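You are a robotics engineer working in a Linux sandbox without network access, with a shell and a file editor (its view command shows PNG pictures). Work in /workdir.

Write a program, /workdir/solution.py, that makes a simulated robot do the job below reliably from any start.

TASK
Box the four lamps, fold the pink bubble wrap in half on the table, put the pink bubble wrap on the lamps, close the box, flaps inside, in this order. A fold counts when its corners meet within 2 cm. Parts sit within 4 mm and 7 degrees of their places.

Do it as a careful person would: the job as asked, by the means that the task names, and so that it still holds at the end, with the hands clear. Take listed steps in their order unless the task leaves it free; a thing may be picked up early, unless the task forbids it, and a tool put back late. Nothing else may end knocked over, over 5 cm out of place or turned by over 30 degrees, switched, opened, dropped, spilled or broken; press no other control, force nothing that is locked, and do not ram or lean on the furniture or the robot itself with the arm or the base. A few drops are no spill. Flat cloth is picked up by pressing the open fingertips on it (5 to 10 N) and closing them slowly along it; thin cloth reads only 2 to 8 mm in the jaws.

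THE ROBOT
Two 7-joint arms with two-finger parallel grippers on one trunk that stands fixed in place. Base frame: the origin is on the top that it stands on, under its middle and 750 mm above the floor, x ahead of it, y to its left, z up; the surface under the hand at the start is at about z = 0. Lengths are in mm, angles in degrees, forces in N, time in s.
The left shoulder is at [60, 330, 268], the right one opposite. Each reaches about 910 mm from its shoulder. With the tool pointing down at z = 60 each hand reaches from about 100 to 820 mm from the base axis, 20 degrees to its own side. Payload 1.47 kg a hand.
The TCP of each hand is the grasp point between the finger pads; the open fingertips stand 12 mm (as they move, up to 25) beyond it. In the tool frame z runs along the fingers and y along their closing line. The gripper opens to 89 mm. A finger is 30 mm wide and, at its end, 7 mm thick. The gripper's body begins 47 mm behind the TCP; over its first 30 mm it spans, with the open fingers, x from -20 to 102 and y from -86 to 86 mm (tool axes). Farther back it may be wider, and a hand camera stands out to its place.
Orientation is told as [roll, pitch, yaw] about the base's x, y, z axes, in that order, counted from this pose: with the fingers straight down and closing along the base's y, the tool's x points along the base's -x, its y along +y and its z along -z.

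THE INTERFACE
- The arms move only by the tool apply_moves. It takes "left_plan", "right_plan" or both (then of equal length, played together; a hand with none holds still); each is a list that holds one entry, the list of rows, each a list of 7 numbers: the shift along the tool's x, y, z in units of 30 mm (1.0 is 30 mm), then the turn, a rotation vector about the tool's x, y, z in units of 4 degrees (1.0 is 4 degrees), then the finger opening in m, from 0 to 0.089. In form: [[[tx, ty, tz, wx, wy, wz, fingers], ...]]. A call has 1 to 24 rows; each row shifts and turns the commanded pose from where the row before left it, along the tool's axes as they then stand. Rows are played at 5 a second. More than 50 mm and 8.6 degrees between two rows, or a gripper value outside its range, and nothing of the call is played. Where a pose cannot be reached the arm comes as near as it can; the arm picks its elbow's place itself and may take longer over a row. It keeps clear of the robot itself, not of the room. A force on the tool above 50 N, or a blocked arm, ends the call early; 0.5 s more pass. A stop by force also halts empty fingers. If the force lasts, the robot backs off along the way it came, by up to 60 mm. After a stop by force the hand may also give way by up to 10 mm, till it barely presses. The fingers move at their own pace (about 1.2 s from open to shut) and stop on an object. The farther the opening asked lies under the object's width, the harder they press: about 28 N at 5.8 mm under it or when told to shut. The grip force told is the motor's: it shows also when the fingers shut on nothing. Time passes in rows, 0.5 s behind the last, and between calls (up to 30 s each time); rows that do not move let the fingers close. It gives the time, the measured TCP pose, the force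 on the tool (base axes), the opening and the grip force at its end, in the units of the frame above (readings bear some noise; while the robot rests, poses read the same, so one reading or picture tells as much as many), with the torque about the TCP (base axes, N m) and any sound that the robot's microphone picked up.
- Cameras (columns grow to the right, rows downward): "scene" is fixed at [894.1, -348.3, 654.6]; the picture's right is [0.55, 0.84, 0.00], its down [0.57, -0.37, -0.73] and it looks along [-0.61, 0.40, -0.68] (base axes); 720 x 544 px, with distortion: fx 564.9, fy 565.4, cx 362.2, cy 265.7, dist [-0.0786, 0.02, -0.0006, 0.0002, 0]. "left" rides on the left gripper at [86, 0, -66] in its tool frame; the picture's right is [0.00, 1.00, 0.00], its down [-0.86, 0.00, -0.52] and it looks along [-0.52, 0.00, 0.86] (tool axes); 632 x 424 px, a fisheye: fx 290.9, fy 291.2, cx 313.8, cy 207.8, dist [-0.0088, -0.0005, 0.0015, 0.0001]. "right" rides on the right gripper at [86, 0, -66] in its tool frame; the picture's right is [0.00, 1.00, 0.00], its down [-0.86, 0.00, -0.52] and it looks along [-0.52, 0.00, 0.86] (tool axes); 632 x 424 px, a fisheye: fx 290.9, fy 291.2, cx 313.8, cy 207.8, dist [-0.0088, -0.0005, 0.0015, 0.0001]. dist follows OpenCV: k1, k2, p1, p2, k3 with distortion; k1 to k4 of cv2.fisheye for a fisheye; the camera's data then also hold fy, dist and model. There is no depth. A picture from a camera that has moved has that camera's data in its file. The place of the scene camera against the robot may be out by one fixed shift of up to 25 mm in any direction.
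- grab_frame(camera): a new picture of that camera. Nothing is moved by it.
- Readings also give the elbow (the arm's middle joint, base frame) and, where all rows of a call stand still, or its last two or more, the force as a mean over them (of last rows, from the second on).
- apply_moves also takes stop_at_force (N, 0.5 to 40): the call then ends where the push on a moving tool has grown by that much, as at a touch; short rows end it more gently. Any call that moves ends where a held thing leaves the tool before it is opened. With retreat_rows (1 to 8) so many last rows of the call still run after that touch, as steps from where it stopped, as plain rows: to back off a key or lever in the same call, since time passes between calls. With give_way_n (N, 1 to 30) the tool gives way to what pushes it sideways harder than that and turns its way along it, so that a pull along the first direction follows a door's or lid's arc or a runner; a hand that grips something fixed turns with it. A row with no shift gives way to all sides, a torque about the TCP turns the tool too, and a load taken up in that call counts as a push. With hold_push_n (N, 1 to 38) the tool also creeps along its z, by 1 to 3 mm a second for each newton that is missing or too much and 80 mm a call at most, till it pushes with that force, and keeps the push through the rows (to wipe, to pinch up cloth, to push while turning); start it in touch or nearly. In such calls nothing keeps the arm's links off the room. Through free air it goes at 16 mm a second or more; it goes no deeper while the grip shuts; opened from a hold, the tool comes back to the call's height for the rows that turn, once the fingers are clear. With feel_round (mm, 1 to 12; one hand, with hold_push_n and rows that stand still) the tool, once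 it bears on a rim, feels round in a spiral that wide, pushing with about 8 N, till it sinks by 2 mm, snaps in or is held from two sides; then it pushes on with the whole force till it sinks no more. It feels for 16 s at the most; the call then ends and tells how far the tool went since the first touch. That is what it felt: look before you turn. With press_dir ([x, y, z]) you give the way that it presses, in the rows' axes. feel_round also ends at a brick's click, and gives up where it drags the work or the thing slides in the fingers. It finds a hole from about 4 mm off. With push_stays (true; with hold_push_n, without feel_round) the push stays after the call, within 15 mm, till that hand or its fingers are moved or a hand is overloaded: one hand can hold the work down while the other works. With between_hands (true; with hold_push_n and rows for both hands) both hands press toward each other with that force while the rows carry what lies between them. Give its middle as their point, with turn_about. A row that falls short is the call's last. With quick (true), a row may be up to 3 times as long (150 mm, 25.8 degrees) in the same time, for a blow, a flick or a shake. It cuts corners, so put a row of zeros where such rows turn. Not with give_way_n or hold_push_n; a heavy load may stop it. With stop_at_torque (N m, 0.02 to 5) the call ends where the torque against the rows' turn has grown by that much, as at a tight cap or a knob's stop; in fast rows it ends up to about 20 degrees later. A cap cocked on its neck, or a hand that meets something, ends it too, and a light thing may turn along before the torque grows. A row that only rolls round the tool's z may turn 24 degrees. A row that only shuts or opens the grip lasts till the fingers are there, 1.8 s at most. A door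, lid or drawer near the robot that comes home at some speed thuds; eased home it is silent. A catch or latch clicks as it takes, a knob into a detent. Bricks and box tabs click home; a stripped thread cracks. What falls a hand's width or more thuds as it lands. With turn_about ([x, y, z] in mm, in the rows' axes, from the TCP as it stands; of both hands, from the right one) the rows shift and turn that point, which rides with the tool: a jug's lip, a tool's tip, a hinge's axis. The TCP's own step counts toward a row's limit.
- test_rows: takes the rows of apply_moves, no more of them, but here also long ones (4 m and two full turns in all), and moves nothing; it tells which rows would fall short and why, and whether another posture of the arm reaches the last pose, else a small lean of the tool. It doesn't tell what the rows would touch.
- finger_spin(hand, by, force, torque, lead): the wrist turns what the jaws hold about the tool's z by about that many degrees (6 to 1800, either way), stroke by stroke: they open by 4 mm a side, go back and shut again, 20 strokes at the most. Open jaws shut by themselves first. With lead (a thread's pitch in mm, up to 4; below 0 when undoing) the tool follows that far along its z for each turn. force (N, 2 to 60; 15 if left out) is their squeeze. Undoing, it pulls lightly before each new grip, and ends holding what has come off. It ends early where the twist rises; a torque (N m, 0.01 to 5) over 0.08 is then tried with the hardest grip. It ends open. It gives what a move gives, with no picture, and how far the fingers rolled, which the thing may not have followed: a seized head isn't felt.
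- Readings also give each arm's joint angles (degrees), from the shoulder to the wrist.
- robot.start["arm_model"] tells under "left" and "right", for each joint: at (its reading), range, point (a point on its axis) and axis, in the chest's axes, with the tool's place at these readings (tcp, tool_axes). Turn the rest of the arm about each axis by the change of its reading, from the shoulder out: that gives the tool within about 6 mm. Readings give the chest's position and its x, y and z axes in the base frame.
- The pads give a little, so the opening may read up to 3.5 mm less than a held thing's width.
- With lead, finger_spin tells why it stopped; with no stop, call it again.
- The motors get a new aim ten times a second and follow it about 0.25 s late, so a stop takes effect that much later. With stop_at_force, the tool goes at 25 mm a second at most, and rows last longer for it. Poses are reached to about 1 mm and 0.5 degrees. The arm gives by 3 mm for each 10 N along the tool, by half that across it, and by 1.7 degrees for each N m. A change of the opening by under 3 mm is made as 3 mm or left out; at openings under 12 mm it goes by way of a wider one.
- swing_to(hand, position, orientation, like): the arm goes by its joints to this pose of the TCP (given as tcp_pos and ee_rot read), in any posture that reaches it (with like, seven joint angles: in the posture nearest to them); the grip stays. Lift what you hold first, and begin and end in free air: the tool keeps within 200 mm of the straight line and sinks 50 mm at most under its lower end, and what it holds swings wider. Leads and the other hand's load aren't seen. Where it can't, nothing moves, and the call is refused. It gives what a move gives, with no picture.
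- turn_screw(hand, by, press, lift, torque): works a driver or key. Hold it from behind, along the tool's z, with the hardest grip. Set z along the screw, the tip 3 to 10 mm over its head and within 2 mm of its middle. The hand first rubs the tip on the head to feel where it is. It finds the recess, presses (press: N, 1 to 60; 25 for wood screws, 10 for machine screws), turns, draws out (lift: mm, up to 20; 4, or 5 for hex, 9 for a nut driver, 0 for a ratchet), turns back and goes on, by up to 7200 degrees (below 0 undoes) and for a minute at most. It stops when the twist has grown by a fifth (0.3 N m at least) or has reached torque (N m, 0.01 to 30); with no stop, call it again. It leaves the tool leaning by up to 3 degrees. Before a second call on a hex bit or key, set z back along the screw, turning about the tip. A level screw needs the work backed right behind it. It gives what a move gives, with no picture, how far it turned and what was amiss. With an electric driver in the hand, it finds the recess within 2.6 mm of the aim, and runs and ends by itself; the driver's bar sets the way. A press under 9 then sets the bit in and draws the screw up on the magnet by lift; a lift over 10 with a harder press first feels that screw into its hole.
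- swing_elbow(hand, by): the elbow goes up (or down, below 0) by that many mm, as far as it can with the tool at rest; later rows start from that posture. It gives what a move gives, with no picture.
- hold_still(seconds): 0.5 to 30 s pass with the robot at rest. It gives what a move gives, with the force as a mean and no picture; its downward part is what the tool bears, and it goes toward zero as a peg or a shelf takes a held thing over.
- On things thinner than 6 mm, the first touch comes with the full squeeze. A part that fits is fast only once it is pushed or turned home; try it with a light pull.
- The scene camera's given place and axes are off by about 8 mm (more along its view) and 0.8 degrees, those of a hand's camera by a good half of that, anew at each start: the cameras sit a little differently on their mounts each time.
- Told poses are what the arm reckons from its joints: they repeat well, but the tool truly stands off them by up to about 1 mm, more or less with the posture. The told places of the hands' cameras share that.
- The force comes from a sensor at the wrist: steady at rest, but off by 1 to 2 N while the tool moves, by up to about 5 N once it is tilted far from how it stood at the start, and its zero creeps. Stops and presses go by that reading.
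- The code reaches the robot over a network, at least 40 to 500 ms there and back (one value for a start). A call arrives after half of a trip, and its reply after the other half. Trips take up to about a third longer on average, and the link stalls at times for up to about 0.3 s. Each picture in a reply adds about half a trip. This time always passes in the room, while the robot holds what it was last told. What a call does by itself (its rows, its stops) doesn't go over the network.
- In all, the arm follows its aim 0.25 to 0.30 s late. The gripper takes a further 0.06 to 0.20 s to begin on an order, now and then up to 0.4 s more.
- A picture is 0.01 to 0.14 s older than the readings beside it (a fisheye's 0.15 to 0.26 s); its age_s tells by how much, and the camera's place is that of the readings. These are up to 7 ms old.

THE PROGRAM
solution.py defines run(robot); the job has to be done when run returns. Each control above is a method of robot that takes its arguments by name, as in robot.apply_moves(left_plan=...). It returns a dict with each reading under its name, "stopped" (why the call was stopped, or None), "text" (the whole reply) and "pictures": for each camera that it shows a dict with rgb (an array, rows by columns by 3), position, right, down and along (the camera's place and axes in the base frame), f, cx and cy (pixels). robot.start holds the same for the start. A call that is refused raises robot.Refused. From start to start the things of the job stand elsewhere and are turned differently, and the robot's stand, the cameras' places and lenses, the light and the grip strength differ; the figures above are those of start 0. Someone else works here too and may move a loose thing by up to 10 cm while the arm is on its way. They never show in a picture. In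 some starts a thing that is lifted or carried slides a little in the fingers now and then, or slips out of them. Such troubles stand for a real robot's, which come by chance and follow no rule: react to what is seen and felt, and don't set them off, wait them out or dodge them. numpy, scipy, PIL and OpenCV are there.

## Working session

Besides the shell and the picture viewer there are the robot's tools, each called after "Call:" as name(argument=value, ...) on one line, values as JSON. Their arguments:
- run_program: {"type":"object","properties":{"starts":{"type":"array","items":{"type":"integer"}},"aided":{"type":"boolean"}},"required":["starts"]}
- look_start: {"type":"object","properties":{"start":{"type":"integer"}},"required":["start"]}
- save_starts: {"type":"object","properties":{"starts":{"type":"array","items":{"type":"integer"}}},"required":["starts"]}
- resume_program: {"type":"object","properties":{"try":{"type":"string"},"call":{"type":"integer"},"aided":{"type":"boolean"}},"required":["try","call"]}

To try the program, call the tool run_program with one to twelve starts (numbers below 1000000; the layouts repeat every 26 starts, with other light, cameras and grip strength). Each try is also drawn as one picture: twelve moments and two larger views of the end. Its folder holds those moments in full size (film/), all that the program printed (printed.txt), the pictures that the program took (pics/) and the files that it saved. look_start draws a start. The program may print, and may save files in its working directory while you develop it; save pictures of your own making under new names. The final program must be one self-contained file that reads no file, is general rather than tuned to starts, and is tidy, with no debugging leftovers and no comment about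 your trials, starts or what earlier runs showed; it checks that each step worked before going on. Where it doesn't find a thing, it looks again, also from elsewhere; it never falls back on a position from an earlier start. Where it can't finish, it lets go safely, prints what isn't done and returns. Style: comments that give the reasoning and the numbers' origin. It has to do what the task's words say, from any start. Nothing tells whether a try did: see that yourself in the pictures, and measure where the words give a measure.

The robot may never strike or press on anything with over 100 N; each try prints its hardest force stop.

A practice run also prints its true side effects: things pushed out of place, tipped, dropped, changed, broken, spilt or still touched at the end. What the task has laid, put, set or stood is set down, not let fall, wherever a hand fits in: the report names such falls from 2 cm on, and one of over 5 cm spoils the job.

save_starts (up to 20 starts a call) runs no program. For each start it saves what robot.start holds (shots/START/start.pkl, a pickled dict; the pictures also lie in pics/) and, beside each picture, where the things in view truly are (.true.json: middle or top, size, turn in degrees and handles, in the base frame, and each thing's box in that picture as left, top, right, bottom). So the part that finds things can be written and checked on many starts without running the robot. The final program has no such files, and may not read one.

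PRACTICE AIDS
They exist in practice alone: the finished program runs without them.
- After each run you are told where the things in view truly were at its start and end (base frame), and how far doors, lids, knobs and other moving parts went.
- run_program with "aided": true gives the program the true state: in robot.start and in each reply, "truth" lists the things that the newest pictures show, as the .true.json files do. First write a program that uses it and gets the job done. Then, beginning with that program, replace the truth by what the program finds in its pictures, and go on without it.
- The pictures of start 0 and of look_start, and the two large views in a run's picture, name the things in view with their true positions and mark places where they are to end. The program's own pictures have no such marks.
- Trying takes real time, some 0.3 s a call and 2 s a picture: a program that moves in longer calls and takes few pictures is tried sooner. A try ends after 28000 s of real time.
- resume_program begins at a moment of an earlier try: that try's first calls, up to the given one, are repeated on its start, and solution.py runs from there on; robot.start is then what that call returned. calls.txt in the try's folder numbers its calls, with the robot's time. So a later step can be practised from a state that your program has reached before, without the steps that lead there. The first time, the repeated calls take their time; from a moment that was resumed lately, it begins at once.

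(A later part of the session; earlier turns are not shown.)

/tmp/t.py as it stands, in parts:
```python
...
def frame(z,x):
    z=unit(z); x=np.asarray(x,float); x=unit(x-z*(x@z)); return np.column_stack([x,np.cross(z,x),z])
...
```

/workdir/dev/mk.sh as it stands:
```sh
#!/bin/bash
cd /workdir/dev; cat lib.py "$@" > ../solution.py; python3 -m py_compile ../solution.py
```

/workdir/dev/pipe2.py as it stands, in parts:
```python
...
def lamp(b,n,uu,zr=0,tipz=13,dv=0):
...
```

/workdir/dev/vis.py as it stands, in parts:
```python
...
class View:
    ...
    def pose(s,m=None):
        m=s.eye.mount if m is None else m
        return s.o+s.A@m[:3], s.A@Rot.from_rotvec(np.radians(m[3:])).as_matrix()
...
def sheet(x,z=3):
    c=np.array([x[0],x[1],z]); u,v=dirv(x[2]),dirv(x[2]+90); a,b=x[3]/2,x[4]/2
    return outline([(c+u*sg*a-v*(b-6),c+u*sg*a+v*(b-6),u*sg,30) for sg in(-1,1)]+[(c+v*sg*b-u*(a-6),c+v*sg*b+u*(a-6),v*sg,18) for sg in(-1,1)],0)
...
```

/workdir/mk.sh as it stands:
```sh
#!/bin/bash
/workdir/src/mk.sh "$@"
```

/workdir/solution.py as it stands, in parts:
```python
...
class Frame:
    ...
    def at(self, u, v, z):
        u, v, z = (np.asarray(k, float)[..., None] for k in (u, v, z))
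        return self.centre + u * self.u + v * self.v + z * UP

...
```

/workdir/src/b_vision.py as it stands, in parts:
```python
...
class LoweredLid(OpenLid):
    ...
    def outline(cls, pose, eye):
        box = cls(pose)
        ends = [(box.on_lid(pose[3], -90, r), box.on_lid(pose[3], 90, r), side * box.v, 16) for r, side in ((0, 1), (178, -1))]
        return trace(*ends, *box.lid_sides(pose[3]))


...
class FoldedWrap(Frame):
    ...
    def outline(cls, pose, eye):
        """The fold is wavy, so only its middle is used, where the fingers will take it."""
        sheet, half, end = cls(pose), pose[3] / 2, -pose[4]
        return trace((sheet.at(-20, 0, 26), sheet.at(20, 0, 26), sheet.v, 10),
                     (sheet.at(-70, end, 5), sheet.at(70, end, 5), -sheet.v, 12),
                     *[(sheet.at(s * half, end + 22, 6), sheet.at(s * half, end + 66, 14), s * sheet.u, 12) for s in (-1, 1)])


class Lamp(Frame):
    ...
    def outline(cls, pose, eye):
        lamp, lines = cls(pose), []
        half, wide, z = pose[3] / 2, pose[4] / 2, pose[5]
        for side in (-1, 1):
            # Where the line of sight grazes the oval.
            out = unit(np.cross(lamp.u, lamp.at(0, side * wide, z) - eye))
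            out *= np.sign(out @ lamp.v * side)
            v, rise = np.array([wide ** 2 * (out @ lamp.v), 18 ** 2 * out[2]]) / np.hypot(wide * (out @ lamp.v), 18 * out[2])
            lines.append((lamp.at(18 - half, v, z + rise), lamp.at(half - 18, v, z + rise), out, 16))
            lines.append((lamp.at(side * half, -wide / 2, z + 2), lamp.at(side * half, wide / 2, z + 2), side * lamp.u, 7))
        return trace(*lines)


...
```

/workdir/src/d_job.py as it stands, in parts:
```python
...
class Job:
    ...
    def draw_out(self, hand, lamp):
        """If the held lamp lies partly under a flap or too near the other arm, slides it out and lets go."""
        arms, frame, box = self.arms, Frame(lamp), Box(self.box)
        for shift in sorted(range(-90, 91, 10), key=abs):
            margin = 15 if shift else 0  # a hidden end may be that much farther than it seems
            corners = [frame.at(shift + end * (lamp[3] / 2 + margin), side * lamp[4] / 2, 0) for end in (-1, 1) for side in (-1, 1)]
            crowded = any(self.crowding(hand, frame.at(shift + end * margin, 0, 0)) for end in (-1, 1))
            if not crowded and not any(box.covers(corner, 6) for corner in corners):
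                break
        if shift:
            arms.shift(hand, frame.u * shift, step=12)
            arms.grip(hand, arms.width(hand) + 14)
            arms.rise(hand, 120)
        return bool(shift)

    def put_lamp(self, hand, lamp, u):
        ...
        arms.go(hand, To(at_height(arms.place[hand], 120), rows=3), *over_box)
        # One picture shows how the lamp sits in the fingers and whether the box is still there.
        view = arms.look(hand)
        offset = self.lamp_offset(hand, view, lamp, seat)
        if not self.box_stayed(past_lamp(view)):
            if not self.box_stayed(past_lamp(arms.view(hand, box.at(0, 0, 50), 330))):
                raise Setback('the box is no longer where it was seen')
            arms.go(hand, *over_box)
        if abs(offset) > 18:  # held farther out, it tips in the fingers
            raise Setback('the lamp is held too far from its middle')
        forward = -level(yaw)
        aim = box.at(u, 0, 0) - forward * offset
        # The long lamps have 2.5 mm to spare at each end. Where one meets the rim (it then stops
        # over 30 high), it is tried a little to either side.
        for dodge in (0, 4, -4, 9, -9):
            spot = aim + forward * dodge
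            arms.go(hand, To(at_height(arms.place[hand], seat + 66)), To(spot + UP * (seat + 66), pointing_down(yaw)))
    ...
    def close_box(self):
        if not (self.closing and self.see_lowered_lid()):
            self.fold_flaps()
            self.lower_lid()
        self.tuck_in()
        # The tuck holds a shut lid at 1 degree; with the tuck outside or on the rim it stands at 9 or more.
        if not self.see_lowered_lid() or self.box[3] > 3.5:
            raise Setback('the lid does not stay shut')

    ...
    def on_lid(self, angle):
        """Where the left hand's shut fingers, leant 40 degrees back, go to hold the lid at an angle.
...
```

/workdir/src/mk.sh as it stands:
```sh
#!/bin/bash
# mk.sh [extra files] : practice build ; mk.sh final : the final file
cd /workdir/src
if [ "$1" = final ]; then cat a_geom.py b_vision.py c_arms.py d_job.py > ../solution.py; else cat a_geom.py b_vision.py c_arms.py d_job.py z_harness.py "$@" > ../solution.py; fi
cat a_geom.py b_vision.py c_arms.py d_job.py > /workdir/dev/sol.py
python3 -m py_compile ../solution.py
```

```bash
cd /workdir; python3 - <<'EOF'
import re
def sub(path, old, new):
    s=open(path).read()
    assert s.count(old)==1,(path,old,s.count(old))
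    open(path,'w').write(s.replace(old,new))
sub('src/d_job.py',"# The tuck holds a shut lid at 1 degree; with the tuck outside or on the rim it stands at 9 or more.",
    "# A shut lid lies at about 1 degree; a tuck that rests on the front wall props it up near 12.")
sub('src/d_job.py',"# held farther out, it tips in the fingers","# held farther out, it may tip in the fingers")
sub('src/d_job.py',"""            corners = [frame.at(shift + end * (lamp[3] / 2 + margin), side * lamp[4] / 2, 0) for end in (-1, 1) for side in (-1, 1)]
""","""            corners = [frame.at(shift + end * (lamp[3] / 2 + margin), side * lamp[4] / 2, 0)
                       for end in (-1, 1) for side in (-1, 1)]
""")
sub('src/b_vision.py',"""        ends = [(box.on_lid(pose[3], -90, r), box.on_lid(pose[3], 90, r), side * box.v, 16) for r, side in ((0, 1), (178, -1))]
""","""        ends = [(box.on_lid(pose[3], -90, r), box.on_lid(pose[3], 90, r), side * box.v, 16)
                for r, side in ((0, 1), (178, -1))]
""")
sub('src/b_vision.py',"""                     *[(sheet.at(s * half, end + 22, 6), sheet.at(s * half, end + 66, 14), s * sheet.u, 12) for s in (-1, 1)])
""","""                     *[(sheet.at(s * half, end + 22, 6), sheet.at(s * half, end + 66, 14), s * sheet.u, 12)
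                       for s in (-1, 1)])
""")
sub('src/b_vision.py',"""            v, rise = np.array([wide ** 2 * (out @ lamp.v), 18 ** 2 * out[2]]) / np.hypot(wide * (out @ lamp.v), 18 * out[2])
""","""            sideways, upward = wide * (out @ lamp.v), 18 * out[2]
            v, rise = np.array([wide * sideways, 18 * upward]) / np.hypot(sideways, upward)
""")
EOF
./mk.sh final; python3 -m py_compile solution.py && echo ok; awk 'length>120{print FILENAME": "FNR": "length}' solution.py; python3 -m pyflakes solution.py 2>&1 | head; grep -n -i -E "open\(|truth|pickle|debug|trial|start [0-9]" solution.py; md5sum solution.py
```

```text
ok
solution.py: 464: 123
solution.py: 1139: 122
solution.py: 1228: 122
solution.py: 1383: 124
python3.13: No module named pyflakes
8c2ab3d9df9426b559f94f4008857cd4  solution.py
```

Call:
run_program(starts=[1300,1301,1302,1303,1304,1305,1306,1307,1308,1309,1310,1311])

```text
start 1300: the program ran to its end; ended at 529 s after 289 calls; force stops 0; side effects: none; picture: runs/074_start1300/film.png
truly, at the start (base frame, mm): mailer box middle [399.0, -199.0, 30.0], turned -13.0 degrees; long wrapped lamp middle [287.0, 256.0, 21.0], turned -87.0 degrees; short wrapped lamp middle [324.0, 176.0, 21.0], turned -92.0 degrees; long wrapped lamp middle [296.0, 108.0, 21.0], turned -88.0 degrees; long wrapped lamp middle [316.0, -1.0, 21.0], turned -100.0 degrees; pink bubble wrap middle [540.0, 115.0, 2.0], its own corners [[458.0, 270.0, 2.0], [458.0, -40.0, 3.0], [622.0, -40.0, 2.0], [623.0, 270.0, 2.0]], 100% lying open; table top [350.0, 50.0, 0.0], turned -90.0 degrees; lamps top [399.0, -199.0, 45.0], turned -13.0 degrees; mailer box lid middle [440.0, -24.0, 60.0], turned to 180.9 degrees (shut 0.0, open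 180.0); mailer box left flap middle [266.0, -165.0, 58.0], turned to 180.1 degrees (shut 0.0, open 180.0); mailer box tuck flap middle [460.0, 68.0, 74.0], turned to 68.0 degrees (shut 90.0, open 0.0); mailer box right flap middle [529.0, -227.0, 76.0], turned to 152.1 degrees (shut 0.0, open 180.0); white weighing tray middle [295.0, 358.0, 13.0], turned -90.0 degrees; green pass sticker middle [350.0, 458.0, 1.0], turned -70.0 degrees; green pass sticker middle [300.0, 455.0, 1.0], turned -80.0 degrees; sticker sheet middle [300.0, 455.0, 0.0], turned -86.0 degrees
truly, at the end (base frame, mm): mailer box middle [481.0, -76.0, 30.0], turned -1.0 degrees; long wrapped lamp middle [552.0, -78.0, 24.0], turned -2.0 degrees; short wrapped lamp middle [461.0, -78.0, 24.0], turned -4.0 degrees; long wrapped lamp middle [509.0, -78.0, 24.0], turned -5.0 degrees; long wrapped lamp middle [409.0, -71.0, 24.0], turned 1.0 degrees; pink bubble wrap middle [483.0, -72.0, 49.0], its own corners [[405.0, -141.0, 41.0], [400.0, -145.0, 45.0], [564.0, -136.0, 50.0], [570.0, -144.0, 45.0]], 50% lying open; table top [350.0, 50.0, 0.0], turned -90.0 degrees; lamps top [481.0, -76.0, 45.0], turned -1.0 degrees; mailer box left flap middle [418.0, -72.0, 59.0], turned to 1.0 degrees (shut 0.0, open 180.0); mailer box lid middle [481.0, -74.0, 63.0], turned to 0.7 degrees (shut 0.0, open 180.0); mailer box right flap middle [544.0, -75.0, 59.0], turned to 1.0 degrees (shut 0.0, open 180.0); mailer box tuck flap middle [478.0, -162.0, 48.0], turned to 87.8 degrees (shut 90.0, open 0.0); parcel scale tare button middle [238.0, 591.0, 19.0], slid to -0.0 (shut 0.0, open 2.0); parcel scale middle [345.0, 665.0, 9.0], turned -90.0 degrees; green pass sticker middle [250.0, 451.0, 1.0], turned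 -90.0 degrees; green pass sticker middle [300.0, 455.0, 1.0], turned -80.0 degrees
truly, parts that move: mailer box lid turns from 0 (shut) to 180 (open) degrees: 180.9 at the start, 0.6 to 185.9 on the way, 0.7 at the end; mailer box left flap turns from 0 (shut) to 180 (open) degrees: 180.1 at the start, -0 to 180.6 on the way, 1 at the end; mailer box tuck flap turns from 90 (shut) to 0 (open) degrees: 68 at the start, 17.8 to 87.8 on the way, 87.8 at the end; mailer box right flap turns from 0 (shut) to 180 (open) degrees: 152.1 at the start, -0 to 152.6 on the way, 1 at the end; parcel scale tare button slides from 0 (shut) to 2 (open) mm: -0 at the start, -0 to -0 on the way, -0 at the end; print key slides from 0 (shut) to 3 (open) mm: -0 at the start, -0 to -0 on the way, -0 at the end
Done.

start 1301: the program ran to its end; ended at 508 s after 288 calls; force stops 0; side effects: none; picture: runs/074_start1301/film.png
truly, at the start (base frame, mm): mailer box middle [389.0, -263.0, 30.0], turned -8.0 degrees; long wrapped lamp middle [263.0, 154.0, 21.0], turned -87.0 degrees; short wrapped lamp middle [336.0, 76.0, 21.0], turned -94.0 degrees; long wrapped lamp middle [262.0, 11.0, 21.0], turned -88.0 degrees; long wrapped lamp middle [237.0, -84.0, 21.0], turned -83.0 degrees; pink bubble wrap middle [540.0, 15.0, 2.0], its own corners [[458.0, 170.0, 2.0], [457.0, -140.0, 3.0], [622.0, -140.0, 2.0], [623.0, 170.0, 2.0]], 100% lying open; lamps top [389.0, -263.0, 45.0], turned -8.0 degrees; mailer box tuck flap middle [428.0, 8.0, 74.0], turned to 68.0 degrees (shut 90.0, open 0.0); mailer box right flap middle [521.0, -279.0, 76.0], turned to 152.1 degrees (shut 0.0, open 180.0); mailer box lid middle [415.0, -85.0, 60.0], turned to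 180.9 degrees (shut 0.0, open 180.0); mailer box left flap middle [254.0, -241.0, 58.0], turned to 180.1 degrees (shut 0.0, open 180.0); white weighing tray middle [295.0, 258.0, 13.0], turned -90.0 degrees; marker pen middle [460.0, 370.0, 9.0], turned -70.0 degrees; green pass sticker middle [350.0, 358.0, 1.0], turned -70.0 degrees; green pass sticker middle [300.0, 355.0, 1.0], turned -80.0 degrees; sticker sheet middle [300.0, 355.0, 0.0], turned -86.0 degrees
truly, at the end (base frame, mm): mailer box middle [478.0, -177.0, 30.0], turned -1.0 degrees; long wrapped lamp middle [549.0, -179.0, 24.0], turned -1.0 degrees; short wrapped lamp middle [460.0, -178.0, 24.0], turned -4.0 degrees; long wrapped lamp middle [507.0, -179.0, 24.0], turned -4.0 degrees; long wrapped lamp middle [406.0, -172.0, 24.0], turned 3.0 degrees; pink bubble wrap middle [480.0, -180.0, 49.0], its own corners [[406.0, -249.0, 38.0], [403.0, -259.0, 40.0], [566.0, -236.0, 50.0], [570.0, -248.0, 45.0]], 49% lying open; table top [350.0, -50.0, 0.0], turned -90.0 degrees; lamps top [478.0, -177.0, 45.0], turned -1.0 degrees; mailer box left flap middle [415.0, -173.0, 59.0], turned to 1.0 degrees (shut 0.0, open 180.0); mailer box lid middle [478.0, -175.0, 62.0], turned to 0.5 degrees (shut 0.0, open 180.0); mailer box right flap middle [541.0, -175.0, 59.0], turned to 1.0 degrees (shut 0.0, open 180.0); parcel scale tare button middle [238.0, 491.0, 19.0], slid to -0.0 (shut 0.0, open 2.0); parcel scale middle [345.0, 565.0, 9.0], turned -90.0 degrees; green pass sticker middle [250.0, 351.0, 1.0], turned -90.0 degrees; green pass sticker middle [300.0, 355.0, 1.0], turned -80.0 degrees; sticker sheet middle [300.0, 355.0, 0.0], turned -86.0 degrees
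truly, parts that move: mailer box tuck flap turns from 90 (shut) to 0 (open) degrees: 68 at the start, 0 to 87.6 on the way, 87.6 at the end; mailer box right flap turns from 0 (shut) to 180 (open) degrees: 152.1 at the start, -0 to 152.6 on the way, 1 at the end; mailer box lid turns from 0 (shut) to 180 (open) degrees: 180.9 at the start, 0.1 to 185.1 on the way, 0.5 at the end; mailer box left flap turns from 0 (shut) to 180 (open) degrees: 180.1 at the start, -0 to 180.6 on the way, 1 at the end; parcel scale tare button slides from 0 (shut) to 2 (open) mm: -0 at the start, -0 to -0 on the way, -0 at the end
Done.

start 1302: the program ran to its end; ended at 624 s after 282 calls; force stops 0; side effects: none; picture: runs/074_start1302/film.png
truly, at the start (base frame, mm): mailer box middle [512.0, -207.0, 30.0], turned -43.0 degrees; long wrapped lamp middle [342.0, 256.0, 21.0], turned -93.0 degrees; short wrapped lamp middle [299.0, 182.0, 21.0], turned -95.0 degrees; long wrapped lamp middle [258.0, 113.0, 21.0], turned -86.0 degrees; long wrapped lamp middle [370.0, 35.0, 21.0], turned -82.0 degrees; pink bubble wrap middle [540.0, 115.0, 2.0], its own corners [[458.0, 270.0, 2.0], [458.0, -40.0, 3.0], [622.0, -40.0, 2.0], [622.0, 270.0, 2.0]], 100% lying open; table top [350.0, 50.0, 0.0], turned -90.0 degrees; lamps top [512.0, -207.0, 45.0], turned -43.0 degrees; mailer box left flap middle [414.0, -112.0, 58.0], turned to 180.1 degrees (shut 0.0, open 180.0); white weighing tray middle [295.0, 358.0, 13.0], turned -90.0 degrees; mailer box lid middle [635.0, -76.0, 60.0], turned to 180.9 degrees (shut 0.0, open 180.0); mailer box right flap middle [611.0, -296.0, 76.0], turned to 152.1 degrees (shut 0.0, open 180.0); green pass sticker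 middle [350.0, 459.0, 1.0], turned -70.0 degrees; green pass sticker middle [300.0, 455.0, 1.0], turned -80.0 degrees; sticker sheet middle [300.0, 455.0, 0.0], turned -86.0 degrees; marker pen middle [460.0, 470.0, 9.0], turned -70.0 degrees
truly, at the end (base frame, mm): mailer box middle [480.0, -78.0, 30.0], turned -1.0 degrees; long wrapped lamp middle [551.0, -80.0, 24.0], turned 0.0 degrees; short wrapped lamp middle [463.0, -80.0, 24.0], turned -4.0 degrees; long wrapped lamp middle [509.0, -80.0, 24.0], turned -3.0 degrees; long wrapped lamp middle [408.0, -71.0, 24.0], turned 2.0 degrees; pink bubble wrap middle [476.0, -81.0, 49.0], its own corners [[393.0, -143.0, 41.0], [390.0, -152.0, 45.0], [555.0, -148.0, 50.0], [558.0, -157.0, 45.0]], 50% lying open; table top [350.0, 50.0, 0.0], turned -90.0 degrees; lamps top [480.0, -78.0, 45.0], turned -1.0 degrees; mailer box left flap middle [417.0, -74.0, 59.0], turned to 1.0 degrees (shut 0.0, open 180.0); mailer box lid middle [480.0, -76.0, 63.0], turned to 0.6 degrees (shut 0.0, open 180.0); mailer box right flap middle [543.0, -76.0, 59.0], turned to 1.0 degrees (shut 0.0, open 180.0); mailer box tuck flap middle [478.0, -164.0, 48.0], turned to 87.8 degrees (shut 90.0, open 0.0); parcel scale tare button middle [237.0, 591.0, 19.0], slid to -0.0 (shut 0.0, open 2.0); parcel scale middle [345.0, 665.0, 9.0], turned -90.0 degrees; green pass sticker middle [250.0, 451.0, 1.0], turned -90.0 degrees; green pass sticker middle [300.0, 455.0, 1.0], turned -80.0 degrees
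truly, parts that move: mailer box left flap turns from 0 (shut) to 180 (open) degrees: 180.1 at the start, -0 to 180.6 on the way, 1 at the end; mailer box lid turns from 0 (shut) to 180 (open) degrees: 180.9 at the start, 0.4 to 187.6 on the way, 0.6 at the end; mailer box right flap turns from 0 (shut) to 180 (open) degrees: 152.1 at the start, -0 to 152.7 on the way, 1 at the end; parcel scale tare button slides from 0 (shut) to 2 (open) mm: -0 at the start, -0 to -0 on the way, -0 at the end; mailer box tuck flap turns from 90 (shut) to 0 (open) degrees: 68 at the start, 11.9 to 87.8 on the way, 87.8 at the end
Done.

start 1303: the program ran to its end; ended at 619 s after 306 calls; force stops 0; side effects: none; picture: runs/074_start1303/film.png
truly, at the start (base frame, mm): mailer box middle [251.0, -189.0, 30.0], turned -74.0 degrees; long wrapped lamp middle [271.0, 253.0, 21.0], turned 85.0 degrees; short wrapped lamp middle [384.0, 180.0, 21.0], turned -91.0 degrees; long wrapped lamp middle [309.0, 111.0, 21.0], turned -95.0 degrees; long wrapped lamp middle [367.0, 4.0, 21.0], turned -78.0 degrees; pink bubble wrap middle [537.0, 158.0, 2.0], its own corners [[455.0, 313.0, 2.0], [455.0, 3.0, 3.0], [619.0, 3.0, 2.0], [620.0, 313.0, 2.0]], 100% lying open; table top [350.0, 50.0, 0.0], turned -90.0 degrees; lamps top [251.0, -189.0, 45.0], turned -74.0 degrees; mailer box tuck flap middle [513.0, -112.0, 75.0], turned to 68.0 degrees (shut 90.0, open 0.0); mailer box lid middle [424.0, -139.0, 61.0], turned to 180.4 degrees (shut 0.0, open 180.0); mailer box left flap middle [215.0, -56.0, 58.0], turned to 180.1 degrees (shut 0.0, open 180.0); white weighing tray middle [295.0, 358.0, 13.0], turned -90.0 degrees; mailer box right flap middle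 [290.0, -316.0, 76.0], turned to 152.0 degrees (shut 0.0, open 180.0); green pass sticker middle [350.0, 458.0, 1.0], turned -70.0 degrees; green pass sticker middle [300.0, 455.0, 1.0], turned -80.0 degrees; sticker sheet middle [300.0, 455.0, 0.0], turned -86.0 degrees
truly, at the end (base frame, mm): mailer box middle [479.0, -80.0, 30.0], turned 0.0 degrees; long wrapped lamp middle [552.0, -81.0, 24.0], turned -179.0 degrees; short wrapped lamp middle [461.0, -84.0, 24.0], turned -3.0 degrees; long wrapped lamp middle [508.0, -81.0, 24.0], turned -2.0 degrees; long wrapped lamp middle [407.0, -77.0, 24.0], turned 3.0 degrees; pink bubble wrap middle [480.0, -88.0, 49.0], its own corners [[394.0, -144.0, 42.0], [400.0, -162.0, 44.0], [565.0, -152.0, 47.0], [557.0, -164.0, 40.0]], 49% lying open; table top [350.0, 50.0, 0.0], turned -90.0 degrees; lamps top [479.0, -80.0, 45.0], turned 0.0 degrees; mailer box left flap middle [417.0, -77.0, 59.0], turned to 1.0 degrees (shut 0.0, open 180.0); mailer box lid middle [480.0, -78.0, 63.0], turned to 0.6 degrees (shut 0.0, open 180.0); mailer box right flap middle [542.0, -78.0, 59.0], turned to 1.0 degrees (shut 0.0, open 180.0); mailer box tuck flap middle [478.0, -166.0, 48.0], turned to 87.8 degrees (shut 90.0, open 0.0); parcel scale tare button middle [238.0, 591.0, 19.0], slid to -0.0 (shut 0.0, open 2.0); parcel scale middle [345.0, 665.0, 9.0], turned -90.0 degrees; green pass sticker middle [250.0, 451.0, 1.0], turned -90.0 degrees; green pass sticker middle [300.0, 455.0, 1.0], turned -80.0 degrees
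truly, parts that move: mailer box tuck flap turns from 90 (shut) to 0 (open) degrees: 68 at the start, 27.2 to 87.8 on the way, 87.8 at the end; mailer box lid turns from 0 (shut) to 180 (open) degrees: 180.4 at the start, 0.6 to 186.3 on the way, 0.6 at the end; mailer box left flap turns from 0 (shut) to 180 (open) degrees: 180.1 at the start, -0 to 180.6 on the way, 1 at the end; mailer box right flap turns from 0 (shut) to 180 (open) degrees: 152 at the start, -0 to 152.6 on the way, 1 at the end; parcel scale tare button slides from 0 (shut) to 2 (open) mm: -0 at the start, -0 to -0 on the way, -0 at the end
Done.

start 1304: the program ran to its end; ended at 630 s after 290 calls; force stops 0; side effects: none; picture: runs/074_start1304/film.png
truly, at the start (base frame, mm): mailer box middle [282.0, -86.0, 30.0], turned -22.0 degrees; long wrapped lamp middle [284.0, 358.0, 21.0], turned -83.0 degrees; short wrapped lamp middle [318.0, 277.0, 21.0], turned -91.0 degrees; long wrapped lamp middle [310.0, 210.0, 21.0], turned -88.0 degrees; long wrapped lamp middle [323.0, 114.0, 21.0], turned -65.0 degrees; pink bubble wrap middle [540.0, 215.0, 2.0], its own corners [[458.0, 370.0, 2.0], [458.0, 60.0, 3.0], [623.0, 60.0, 2.0], [623.0, 370.0, 2.0]], 100% lying open; table top [350.0, 150.0, 0.0], turned -90.0 degrees; lamps top [282.0, -86.0, 45.0], turned -22.0 degrees; mailer box right flap middle [407.0, -133.0, 76.0], turned to 152.1 degrees (shut 0.0, open 180.0); mailer box lid middle [349.0, 81.0, 60.0], turned to 180.9 degrees (shut 0.0, open 180.0); mailer box tuck flap middle [383.0, 168.0, 74.0], turned to 68.0 degrees (shut 90.0, open 0.0); mailer box left flap middle [156.0, -33.0, 58.0], turned to 180.1 degrees (shut 0.0, open 180.0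); white weighing tray middle [295.0, 458.0, 13.0], turned -90.0 degrees; green pass sticker middle [350.0, 558.0, 1.0], turned -70.0 degrees; green pass sticker middle [300.0, 555.0, 1.0], turned -80.0 degrees; sticker sheet middle [300.0, 555.0, 0.0], turned -86.0 degrees
truly, at the end (base frame, mm): mailer box middle [479.0, 19.0, 30.0], turned 0.0 degrees; long wrapped lamp middle [551.0, 19.0, 24.0], turned 2.0 degrees; short wrapped lamp middle [461.0, 14.0, 24.0], turned -3.0 degrees; long wrapped lamp middle [508.0, 18.0, 24.0], turned -1.0 degrees; long wrapped lamp middle [407.0, 22.0, 24.0], turned 4.0 degrees; pink bubble wrap middle [481.0, 17.0, 49.0], its own corners [[404.0, -52.0, 40.0], [399.0, -57.0, 44.0], [563.0, -45.0, 50.0], [569.0, -52.0, 45.0]], 50% lying open; table top [350.0, 150.0, 0.0], turned -90.0 degrees; lamps top [479.0, 19.0, 45.0], turned 0.0 degrees; mailer box left flap middle [416.0, 21.0, 59.0], turned to 1.0 degrees (shut 0.0, open 180.0); mailer box lid middle [479.0, 21.0, 62.0], turned to 0.5 degrees (shut 0.0, open 180.0); mailer box right flap middle [542.0, 21.0, 59.0], turned to 1.0 degrees (shut 0.0, open 180.0); parcel scale tare button middle [238.0, 691.0, 19.0], slid to -0.0 (shut 0.0, open 2.0); green pass sticker middle [250.0, 551.0, 1.0], turned -90.0 degrees; green pass sticker middle [300.0, 555.0, 1.0], turned -80.0 degrees; sticker sheet middle [300.0, 555.0, 0.0], turned -86.0 degrees; green pass sticker middle [350.0, 558.0, 1.0], turned -70.0 degrees
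truly, parts that move: mailer box right flap turns from 0 (shut) to 180 (open) degrees: 152.1 at the start, -0 to 152.7 on the way, 1 at the end; mailer box lid turns from 0 (shut) to 180 (open) degrees: 180.9 at the start, 0.4 to 188.4 on the way, 0.5 at the end; mailer box tuck flap turns from 90 (shut) to 0 (open) degrees: 68 at the start, 10.5 to 87.8 on the way, 87.6 at the end; mailer box left flap turns from 0 (shut) to 180 (open) degrees: 180.1 at the start, -0 to 180.7 on the way, 1 at the end; parcel scale tare button slides from 0 (shut) to 2 (open) mm: -0 at the start, -0 to -0 on the way, -0 at the end
Done.

start 1305: the program ran to its end; ended at 566 s after 306 calls; force stops 0; side effects: none; picture: runs/074_start1305/film.png
truly, at the start (base frame, mm): mailer box middle [246.0, -240.0, 30.0], turned -73.0 degrees; long wrapped lamp middle [273.0, 157.0, 21.0], turned -92.0 degrees; short wrapped lamp middle [307.0, 85.0, 21.0], turned -92.0 degrees; long wrapped lamp middle [315.0, 11.0, 21.0], turned -91.0 degrees; long wrapped lamp middle [236.0, -65.0, 21.0], turned -85.0 degrees; pink bubble wrap middle [540.0, 15.0, 2.0], its own corners [[458.0, 170.0, 2.0], [457.0, -140.0, 3.0], [622.0, -140.0, 2.0], [623.0, 170.0, 2.0]], 100% lying open; table top [350.0, -50.0, 0.0], turned -90.0 degrees; lamps top [246.0, -240.0, 45.0], turned -73.0 degrees; mailer box lid middle [418.0, -187.0, 61.0], turned to 180.4 degrees (shut 0.0, open 180.0); mailer box tuck flap middle [507.0, -160.0, 75.0], turned to 68.0 degrees (shut 90.0, open 0.0); mailer box right flap middle [287.0, -366.0, 76.0], turned to 152.0 degrees (shut 0.0, open 180.0); white weighing tray middle [295.0, 258.0, 13.0], turned -90.0 degrees; mailer box left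 flap middle [208.0, -108.0, 58.0], turned to 180.1 degrees (shut 0.0, open 180.0); marker pen middle [460.0, 370.0, 9.0], turned -70.0 degrees; green pass sticker middle [350.0, 358.0, 1.0], turned -70.0 degrees; green pass sticker middle [300.0, 355.0, 1.0], turned -80.0 degrees
truly, at the end (base frame, mm): mailer box middle [481.0, -179.0, 30.0], turned 0.0 degrees; long wrapped lamp middle [552.0, -179.0, 24.0], turned 0.0 degrees; short wrapped lamp middle [462.0, -180.0, 24.0], turned -3.0 degrees; long wrapped lamp middle [509.0, -180.0, 24.0], turned -3.0 degrees; long wrapped lamp middle [408.0, -175.0, 24.0], turned 4.0 degrees; pink bubble wrap middle [481.0, -179.0, 49.0], its own corners [[406.0, -247.0, 40.0], [402.0, -258.0, 43.0], [565.0, -237.0, 50.0], [571.0, -246.0, 45.0]], 49% lying open; table top [350.0, -50.0, 0.0], turned -90.0 degrees; lamps top [481.0, -179.0, 45.0], turned 0.0 degrees; mailer box left flap middle [418.0, -176.0, 59.0], turned to 1.0 degrees (shut 0.0, open 180.0); mailer box lid middle [481.0, -177.0, 62.0], turned to 0.4 degrees (shut 0.0, open 180.0); mailer box right flap middle [543.0, -177.0, 59.0], turned to 1.0 degrees (shut 0.0, open 180.0); mailer box tuck flap middle [479.0, -265.0, 47.0], turned to 87.5 degrees (shut 90.0, open 0.0); parcel scale tare button middle [238.0, 491.0, 19.0], slid to -0.0 (shut 0.0, open 2.0); parcel scale middle [345.0, 565.0, 9.0], turned -90.0 degrees; green pass sticker middle [250.0, 351.0, 1.0], turned -90.0 degrees; green pass sticker middle [300.0, 355.0, 1.0], turned -80.0 degrees
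truly, parts that move: mailer box lid turns from 0 (shut) to 180 (open) degrees: 180.4 at the start, 0.3 to 185.3 on the way, 0.4 at the end; mailer box tuck flap turns from 90 (shut) to 0 (open) degrees: 68 at the start, 5.6 to 87.7 on the way, 87.5 at the end; mailer box right flap turns from 0 (shut) to 180 (open) degrees: 152 at the start, -0 to 152.6 on the way, 1 at the end; mailer box left flap turns from 0 (shut) to 180 (open) degrees: 180.1 at the start, -0 to 180.6 on the way, 1 at the end; parcel scale tare button slides from 0 (shut) to 2 (open) mm: -0 at the start, -0 to -0 on the way, -0 at the end
Done.

start 1306: the program ran to its end; ended at 656 s after 301 calls; force stops 0; side effects: none; picture: runs/074_start1306/film.png
truly, at the start (base frame, mm): mailer box middle [287.0, -130.0, 30.0], turned -87.0 degrees; long wrapped lamp middle [317.0, 308.0, 21.0], turned -89.0 degrees; short wrapped lamp middle [278.0, 231.0, 21.0], turned -91.0 degrees; long wrapped lamp middle [316.0, 160.0, 21.0], turned -85.0 degrees; long wrapped lamp middle [346.0, 66.0, 21.0], turned -69.0 degrees; pink bubble wrap middle [540.0, 165.0, 2.0], its own corners [[458.0, 320.0, 2.0], [458.0, 10.0, 3.0], [622.0, 10.0, 2.0], [623.0, 320.0, 2.0]], 100% lying open; table top [350.0, 100.0, 0.0], turned -90.0 degrees; lamps top [287.0, -130.0, 45.0], turned -87.0 degrees; mailer box tuck flap middle [560.0, -116.0, 74.0], turned to 68.0 degrees (shut 90.0, open 0.0); mailer box lid middle [467.0, -121.0, 60.0], turned to 180.9 degrees (shut 0.0, open 180.0); marker pen middle [460.0, 520.0, 9.0], turned -70.0 degrees; green pass sticker middle [350.0, 508.0, 1.0], turned -70.0 degrees; packing card middle [580.0, 570.0, 1.0], turned -2.0 degrees;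 white weighing tray middle [295.0, 408.0, 13.0], turned -90.0 degrees; green pass sticker middle [300.0, 505.0, 1.0], turned -80.0 degrees; sticker sheet middle [300.0, 505.0, 0.0], turned -86.0 degrees
truly, at the end (base frame, mm): mailer box middle [481.0, -29.0, 30.0], turned -1.0 degrees; long wrapped lamp middle [553.0, -30.0, 24.0], turned 2.0 degrees; short wrapped lamp middle [462.0, -33.0, 24.0], turned -4.0 degrees; long wrapped lamp middle [510.0, -31.0, 24.0], turned -2.0 degrees; long wrapped lamp middle [409.0, -25.0, 24.0], turned 2.0 degrees; pink bubble wrap middle [483.0, -32.0, 49.0], its own corners [[402.0, -97.0, 41.0], [401.0, -105.0, 44.0], [565.0, -91.0, 50.0], [566.0, -107.0, 45.0]], 49% lying open; table top [350.0, 100.0, 0.0], turned -90.0 degrees; lamps top [481.0, -29.0, 45.0], turned -1.0 degrees; mailer box left flap middle [419.0, -26.0, 59.0], turned to 1.0 degrees (shut 0.0, open 180.0); mailer box lid middle [481.0, -27.0, 62.0], turned to 0.1 degrees (shut 0.0, open 180.0); mailer box right flap middle [544.0, -28.0, 59.0], turned to 1.0 degrees (shut 0.0, open 180.0); mailer box tuck flap middle [480.0, -116.0, 46.0], turned to 87.2 degrees (shut 90.0, open 0.0); parcel scale tare button middle [238.0, 641.0, 19.0], slid to -0.0 (shut 0.0, open 2.0); green pass sticker middle [250.0, 501.0, 1.0], turned -90.0 degrees; green pass sticker middle [300.0, 505.0, 1.0], turned -80.0 degrees; sticker sheet middle [300.0, 505.0, 0.0], turned -86.0 degrees
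truly, parts that move: mailer box tuck flap turns from 90 (shut) to 0 (open) degrees: 68 at the start, 16.7 to 87.2 on the way, 87.2 at the end; mailer box lid turns from 0 (shut) to 180 (open) degrees: 180.9 at the start, 0.1 to 187 on the way, 0.1 at the end; parcel scale tare button slides from 0 (shut) to 2 (open) mm: -0 at the start, -0 to -0 on the way, -0 at the end; mailer box right flap turns from 0 (shut) to 180 (open) degrees: 152.1 at the start, -0 to 152.7 on the way, 1 at the end; mailer box left flap turns from 0 (shut) to 180 (open) degrees: 180.1 at the start, -0 to 180.7 on the way, 1 at the end
Done.

start 1307: the program ran to its end; ended at 590 s after 311 calls; force stops 0; side effects: none; picture: runs/074_start1307/film.png
truly, at the start (base frame, mm): mailer box middle [328.0, -61.0, 30.0], turned -14.0 degrees; long wrapped lamp middle [340.0, 361.0, 21.0], turned -89.0 degrees; short wrapped lamp middle [361.0, 277.0, 21.0], turned -94.0 degrees; long wrapped lamp middle [310.0, 210.0, 21.0], turned -88.0 degrees; long wrapped lamp middle [216.0, 98.0, 21.0], turned 87.0 degrees; pink bubble wrap middle [540.0, 215.0, 2.0], its own corners [[458.0, 370.0, 2.0], [458.0, 60.0, 3.0], [622.0, 60.0, 2.0], [622.0, 370.0, 2.0]], 100% lying open; table top [350.0, 150.0, 0.0], turned -90.0 degrees; lamps top [328.0, -61.0, 45.0], turned -14.0 degrees; mailer box right flap middle [458.0, -91.0, 76.0], turned to 152.1 degrees (shut 0.0, open 180.0); mailer box lid middle [372.0, 113.0, 60.0], turned to 180.9 degrees (shut 0.0, open 180.0); mailer box tuck flap middle [394.0, 204.0, 74.0], turned to 68.0 degrees (shut 90.0, open 0.0); marker pen middle [460.0, 570.0, 9.0], turned -70.0 degrees; green pass sticker middle [350.0, 559.0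, 1.0], turned -70.0 degrees; white weighing tray middle [295.0, 458.0, 13.0], turned -90.0 degrees; packing card middle [580.0, 620.0, 1.0], turned -2.0 degrees; mailer box left flap middle [196.0, -26.0, 58.0], turned to 180.1 degrees (shut 0.0, open 180.0)
truly, at the end (base frame, mm): mailer box middle [480.0, 24.0, 30.0], turned -1.0 degrees; long wrapped lamp middle [551.0, 20.0, 24.0], turned 0.0 degrees; short wrapped lamp middle [462.0, 20.0, 24.0], turned -4.0 degrees; long wrapped lamp middle [508.0, 21.0, 24.0], turned -3.0 degrees; long wrapped lamp middle [409.0, 28.0, 24.0], turned -179.0 degrees; pink bubble wrap middle [484.0, 19.0, 49.0], its own corners [[405.0, -43.0, 40.0], [403.0, -58.0, 38.0], [567.0, -47.0, 50.0], [569.0, -51.0, 45.0]], 51% lying open; table top [350.0, 150.0, 0.0], turned -90.0 degrees; lamps top [480.0, 24.0, 45.0], turned -1.0 degrees; mailer box left flap middle [417.0, 28.0, 59.0], turned to 1.0 degrees (shut 0.0, open 180.0); mailer box lid middle [480.0, 26.0, 62.0], turned to 0.3 degrees (shut 0.0, open 180.0); mailer box right flap middle [543.0, 25.0, 59.0], turned to 1.0 degrees (shut 0.0, open 180.0); parcel scale tare button middle [237.0, 691.0, 19.0], slid to -0.0 (shut 0.0, open 2.0); green pass sticker middle [250.0, 551.0, 1.0], turned -90.0 degrees; green pass sticker middle [300.0, 555.0, 1.0], turned -80.0 degrees; sticker sheet middle [300.0, 555.0, 0.0], turned -86.0 degrees; green pass sticker middle [350.0, 559.0, 1.0], turned -70.0 degrees
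truly, parts that move: mailer box right flap turns from 0 (shut) to 180 (open) degrees: 152.1 at the start, -0 to 152.7 on the way, 1 at the end; mailer box lid turns from 0 (shut) to 180 (open) degrees: 180.9 at the start, 0.3 to 185.7 on the way, 0.3 at the end; mailer box tuck flap turns from 90 (shut) to 0 (open) degrees: 68 at the start, 18.2 to 87.4 on the way, 87.4 at the end; mailer box left flap turns from 0 (shut) to 180 (open) degrees: 180.1 at the start, -0 to 180.7 on the way, 1 at the end; parcel scale tare button slides from 0 (shut) to 2 (open) mm: -0 at the start, -0 to -0 on the way, -0 at the end
Done.

start 1308: the program ran to its end; ended at 537 s after 289 calls; force stops 0; side effects: none; picture: runs/074_start1308/film.png
truly, at the start (base frame, mm): mailer box middle [388.0, -192.0, 30.0], turned -71.0 degrees; long wrapped lamp middle [364.0, 251.0, 21.0], turned -92.0 degrees; short wrapped lamp middle [319.0, 177.0, 21.0], turned -95.0 degrees; long wrapped lamp middle [295.0, 109.0, 21.0], turned -90.0 degrees; long wrapped lamp middle [304.0, 4.0, 21.0], turned -85.0 degrees; pink bubble wrap middle [540.0, 115.0, 2.0], its own corners [[458.0, 270.0, 2.0], [458.0, -40.0, 3.0], [622.0, -40.0, 2.0], [622.0, 270.0, 2.0]], 100% lying open; table top [350.0, 50.0, 0.0], turned -90.0 degrees; lamps top [388.0, -192.0, 45.0], turned -71.0 degrees; mailer box lid middle [558.0, -134.0, 60.0], turned to 180.9 degrees (shut 0.0, open 180.0); mailer box left flap middle [346.0, -61.0, 58.0], turned to 180.1 degrees (shut 0.0, open 180.0); mailer box tuck flap middle [647.0, -103.0, 74.0], turned to 68.0 degrees (shut 90.0, open 0.0); mailer box right flap middle [433.0, -317.0, 76.0], turned to 152.1 degrees (shut 0.0, open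 180.0); white weighing tray middle [295.0, 358.0, 13.0], turned -90.0 degrees; green pass sticker middle [350.0, 459.0, 1.0], turned -70.0 degrees; marker pen middle [460.0, 470.0, 9.0], turned -70.0 degrees; green pass sticker middle [300.0, 455.0, 1.0], turned -80.0 degrees
truly, at the end (base frame, mm): mailer box middle [480.0, -77.0, 30.0], turned -1.0 degrees; long wrapped lamp middle [552.0, -78.0, 24.0], turned 1.0 degrees; short wrapped lamp middle [460.0, -77.0, 24.0], turned -4.0 degrees; long wrapped lamp middle [508.0, -77.0, 24.0], turned -2.0 degrees; long wrapped lamp middle [409.0, -76.0, 24.0], turned 3.0 degrees; pink bubble wrap middle [482.0, -82.0, 49.0], its own corners [[401.0, -145.0, 41.0], [401.0, -158.0, 44.0], [565.0, -147.0, 50.0], [566.0, -154.0, 45.0]], 50% lying open; table top [350.0, 50.0, 0.0], turned -90.0 degrees; lamps top [480.0, -77.0, 45.0], turned -1.0 degrees; mailer box left flap middle [417.0, -74.0, 59.0], turned to 1.0 degrees (shut 0.0, open 180.0); mailer box lid middle [480.0, -75.0, 62.0], turned to 0.3 degrees (shut 0.0, open 180.0); mailer box right flap middle [543.0, -75.0, 59.0], turned to 1.0 degrees (shut 0.0, open 180.0); parcel scale tare button middle [237.0, 591.0, 19.0], slid to -0.0 (shut 0.0, open 2.0); parcel scale middle [345.0, 665.0, 9.0], turned -90.0 degrees; green pass sticker middle [250.0, 451.0, 1.0], turned -90.0 degrees; green pass sticker middle [300.0, 455.0, 1.0], turned -80.0 degrees; sticker sheet middle [300.0, 455.0, 0.0], turned -86.0 degrees
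truly, parts that move: mailer box lid turns from 0 (shut) to 180 (open) degrees: 180.9 at the start, 0.3 to 185.9 on the way, 0.3 at the end; mailer box left flap turns from 0 (shut) to 180 (open) degrees: 180.1 at the start, -0 to 180.6 on the way, 1 at the end; mailer box tuck flap turns from 90 (shut) to 0 (open) degrees: 68 at the start, 8.6 to 87.4 on the way, 87.4 at the end; mailer box right flap turns from 0 (shut) to 180 (open) degrees: 152.1 at the start, -0 to 152.6 on the way, 1 at the end; parcel scale tare button slides from 0 (shut) to 2 (open) mm: -0 at the start, -0 to -0 on the way, -0 at the end
Done.

start 1309: the program ran to its end; ended at 566 s after 308 calls; force stops 0; side effects: none; picture: runs/074_start1309/film.png
truly, at the start (base frame, mm): mailer box middle [296.0, -216.0, 30.0], turned -95.0 degrees; long wrapped lamp middle [280.0, 202.0, 21.0], turned -91.0 degrees; short wrapped lamp middle [310.0, 130.0, 21.0], turned -88.0 degrees; long wrapped lamp middle [307.0, 63.0, 21.0], turned -88.0 degrees; long wrapped lamp middle [345.0, -4.0, 21.0], turned -88.0 degrees; pink bubble wrap middle [540.0, 65.0, 2.0], its own corners [[458.0, 220.0, 2.0], [458.0, -90.0, 3.0], [622.0, -90.0, 2.0], [622.0, 220.0, 2.0]], 100% lying open; table top [350.0, 0.0, 0.0], turned -90.0 degrees; lamps top [296.0, -216.0, 45.0], turned -95.0 degrees; mailer box left flap middle [311.0, -80.0, 58.0], turned to 180.1 degrees (shut 0.0, open 180.0); mailer box lid middle [475.0, -233.0, 60.0], turned to 180.9 degrees (shut 0.0, open 180.0); mailer box tuck flap middle [568.0, -241.0, 74.0], turned to 68.0 degrees (shut 90.0, open 0.0); white weighing tray middle [295.0, 308.0, 13.0], turned -90.0 degrees; mailer box right flap middle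 [286.0, -349.0, 76.0], turned to 152.1 degrees (shut 0.0, open 180.0); green pass sticker middle [350.0, 409.0, 1.0], turned -70.0 degrees; green pass sticker middle [300.0, 405.0, 1.0], turned -80.0 degrees; sticker sheet middle [300.0, 405.0, 0.0], turned -86.0 degrees
truly, at the end (base frame, mm): mailer box middle [481.0, -128.0, 30.0], turned -1.0 degrees; long wrapped lamp middle [553.0, -129.0, 24.0], turned -1.0 degrees; short wrapped lamp middle [462.0, -130.0, 24.0], turned -4.0 degrees; long wrapped lamp middle [509.0, -130.0, 24.0], turned -4.0 degrees; long wrapped lamp middle [409.0, -122.0, 24.0], turned 2.0 degrees; pink bubble wrap middle [484.0, -127.0, 49.0], its own corners [[406.0, -192.0, 41.0], [403.0, -204.0, 44.0], [567.0, -188.0, 50.0], [571.0, -198.0, 45.0]], 50% lying open; table top [350.0, 0.0, 0.0], turned -90.0 degrees; lamps top [481.0, -128.0, 45.0], turned -1.0 degrees; mailer box left flap middle [418.0, -124.0, 59.0], turned to 1.0 degrees (shut 0.0, open 180.0); mailer box lid middle [481.0, -126.0, 62.0], turned to 0.1 degrees (shut 0.0, open 180.0); mailer box right flap middle [544.0, -127.0, 59.0], turned to 1.0 degrees (shut 0.0, open 180.0); mailer box tuck flap middle [479.0, -214.0, 46.0], turned to 87.2 degrees (shut 90.0, open 0.0); parcel scale tare button middle [237.0, 541.0, 19.0], slid to -0.0 (shut 0.0, open 2.0); parcel scale middle [345.0, 615.0, 9.0], turned -90.0 degrees; green pass sticker middle [250.0, 401.0, 1.0], turned -90.0 degrees; green pass sticker middle [300.0, 405.0, 1.0], turned -80.0 degrees
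truly, parts that move: mailer box left flap turns from 0 (shut) to 180 (open) degrees: 180.1 at the start, -0 to 180.6 on the way, 1 at the end; mailer box lid turns from 0 (shut) to 180 (open) degrees: 180.9 at the start, 0.1 to 187.7 on the way, 0.1 at the end; mailer box tuck flap turns from 90 (shut) to 0 (open) degrees: 68 at the start, 25 to 87.4 on the way, 87.2 at the end; mailer box right flap turns from 0 (shut) to 180 (open) degrees: 152.1 at the start, -0 to 152.6 on the way, 1 at the end; parcel scale tare button slides from 0 (shut) to 2 (open) mm: -0 at the start, -0 to -0 on the way, -0 at the end; print key slides from 0 (shut) to 3 (open) mm: -0 at the start, -0 to -0 on the way, -0 at the end
Done.

start 1310: the program ran to its end; ended at 596 s after 291 calls; force stops 0; side effects: none; picture: runs/074_start1310/film.png
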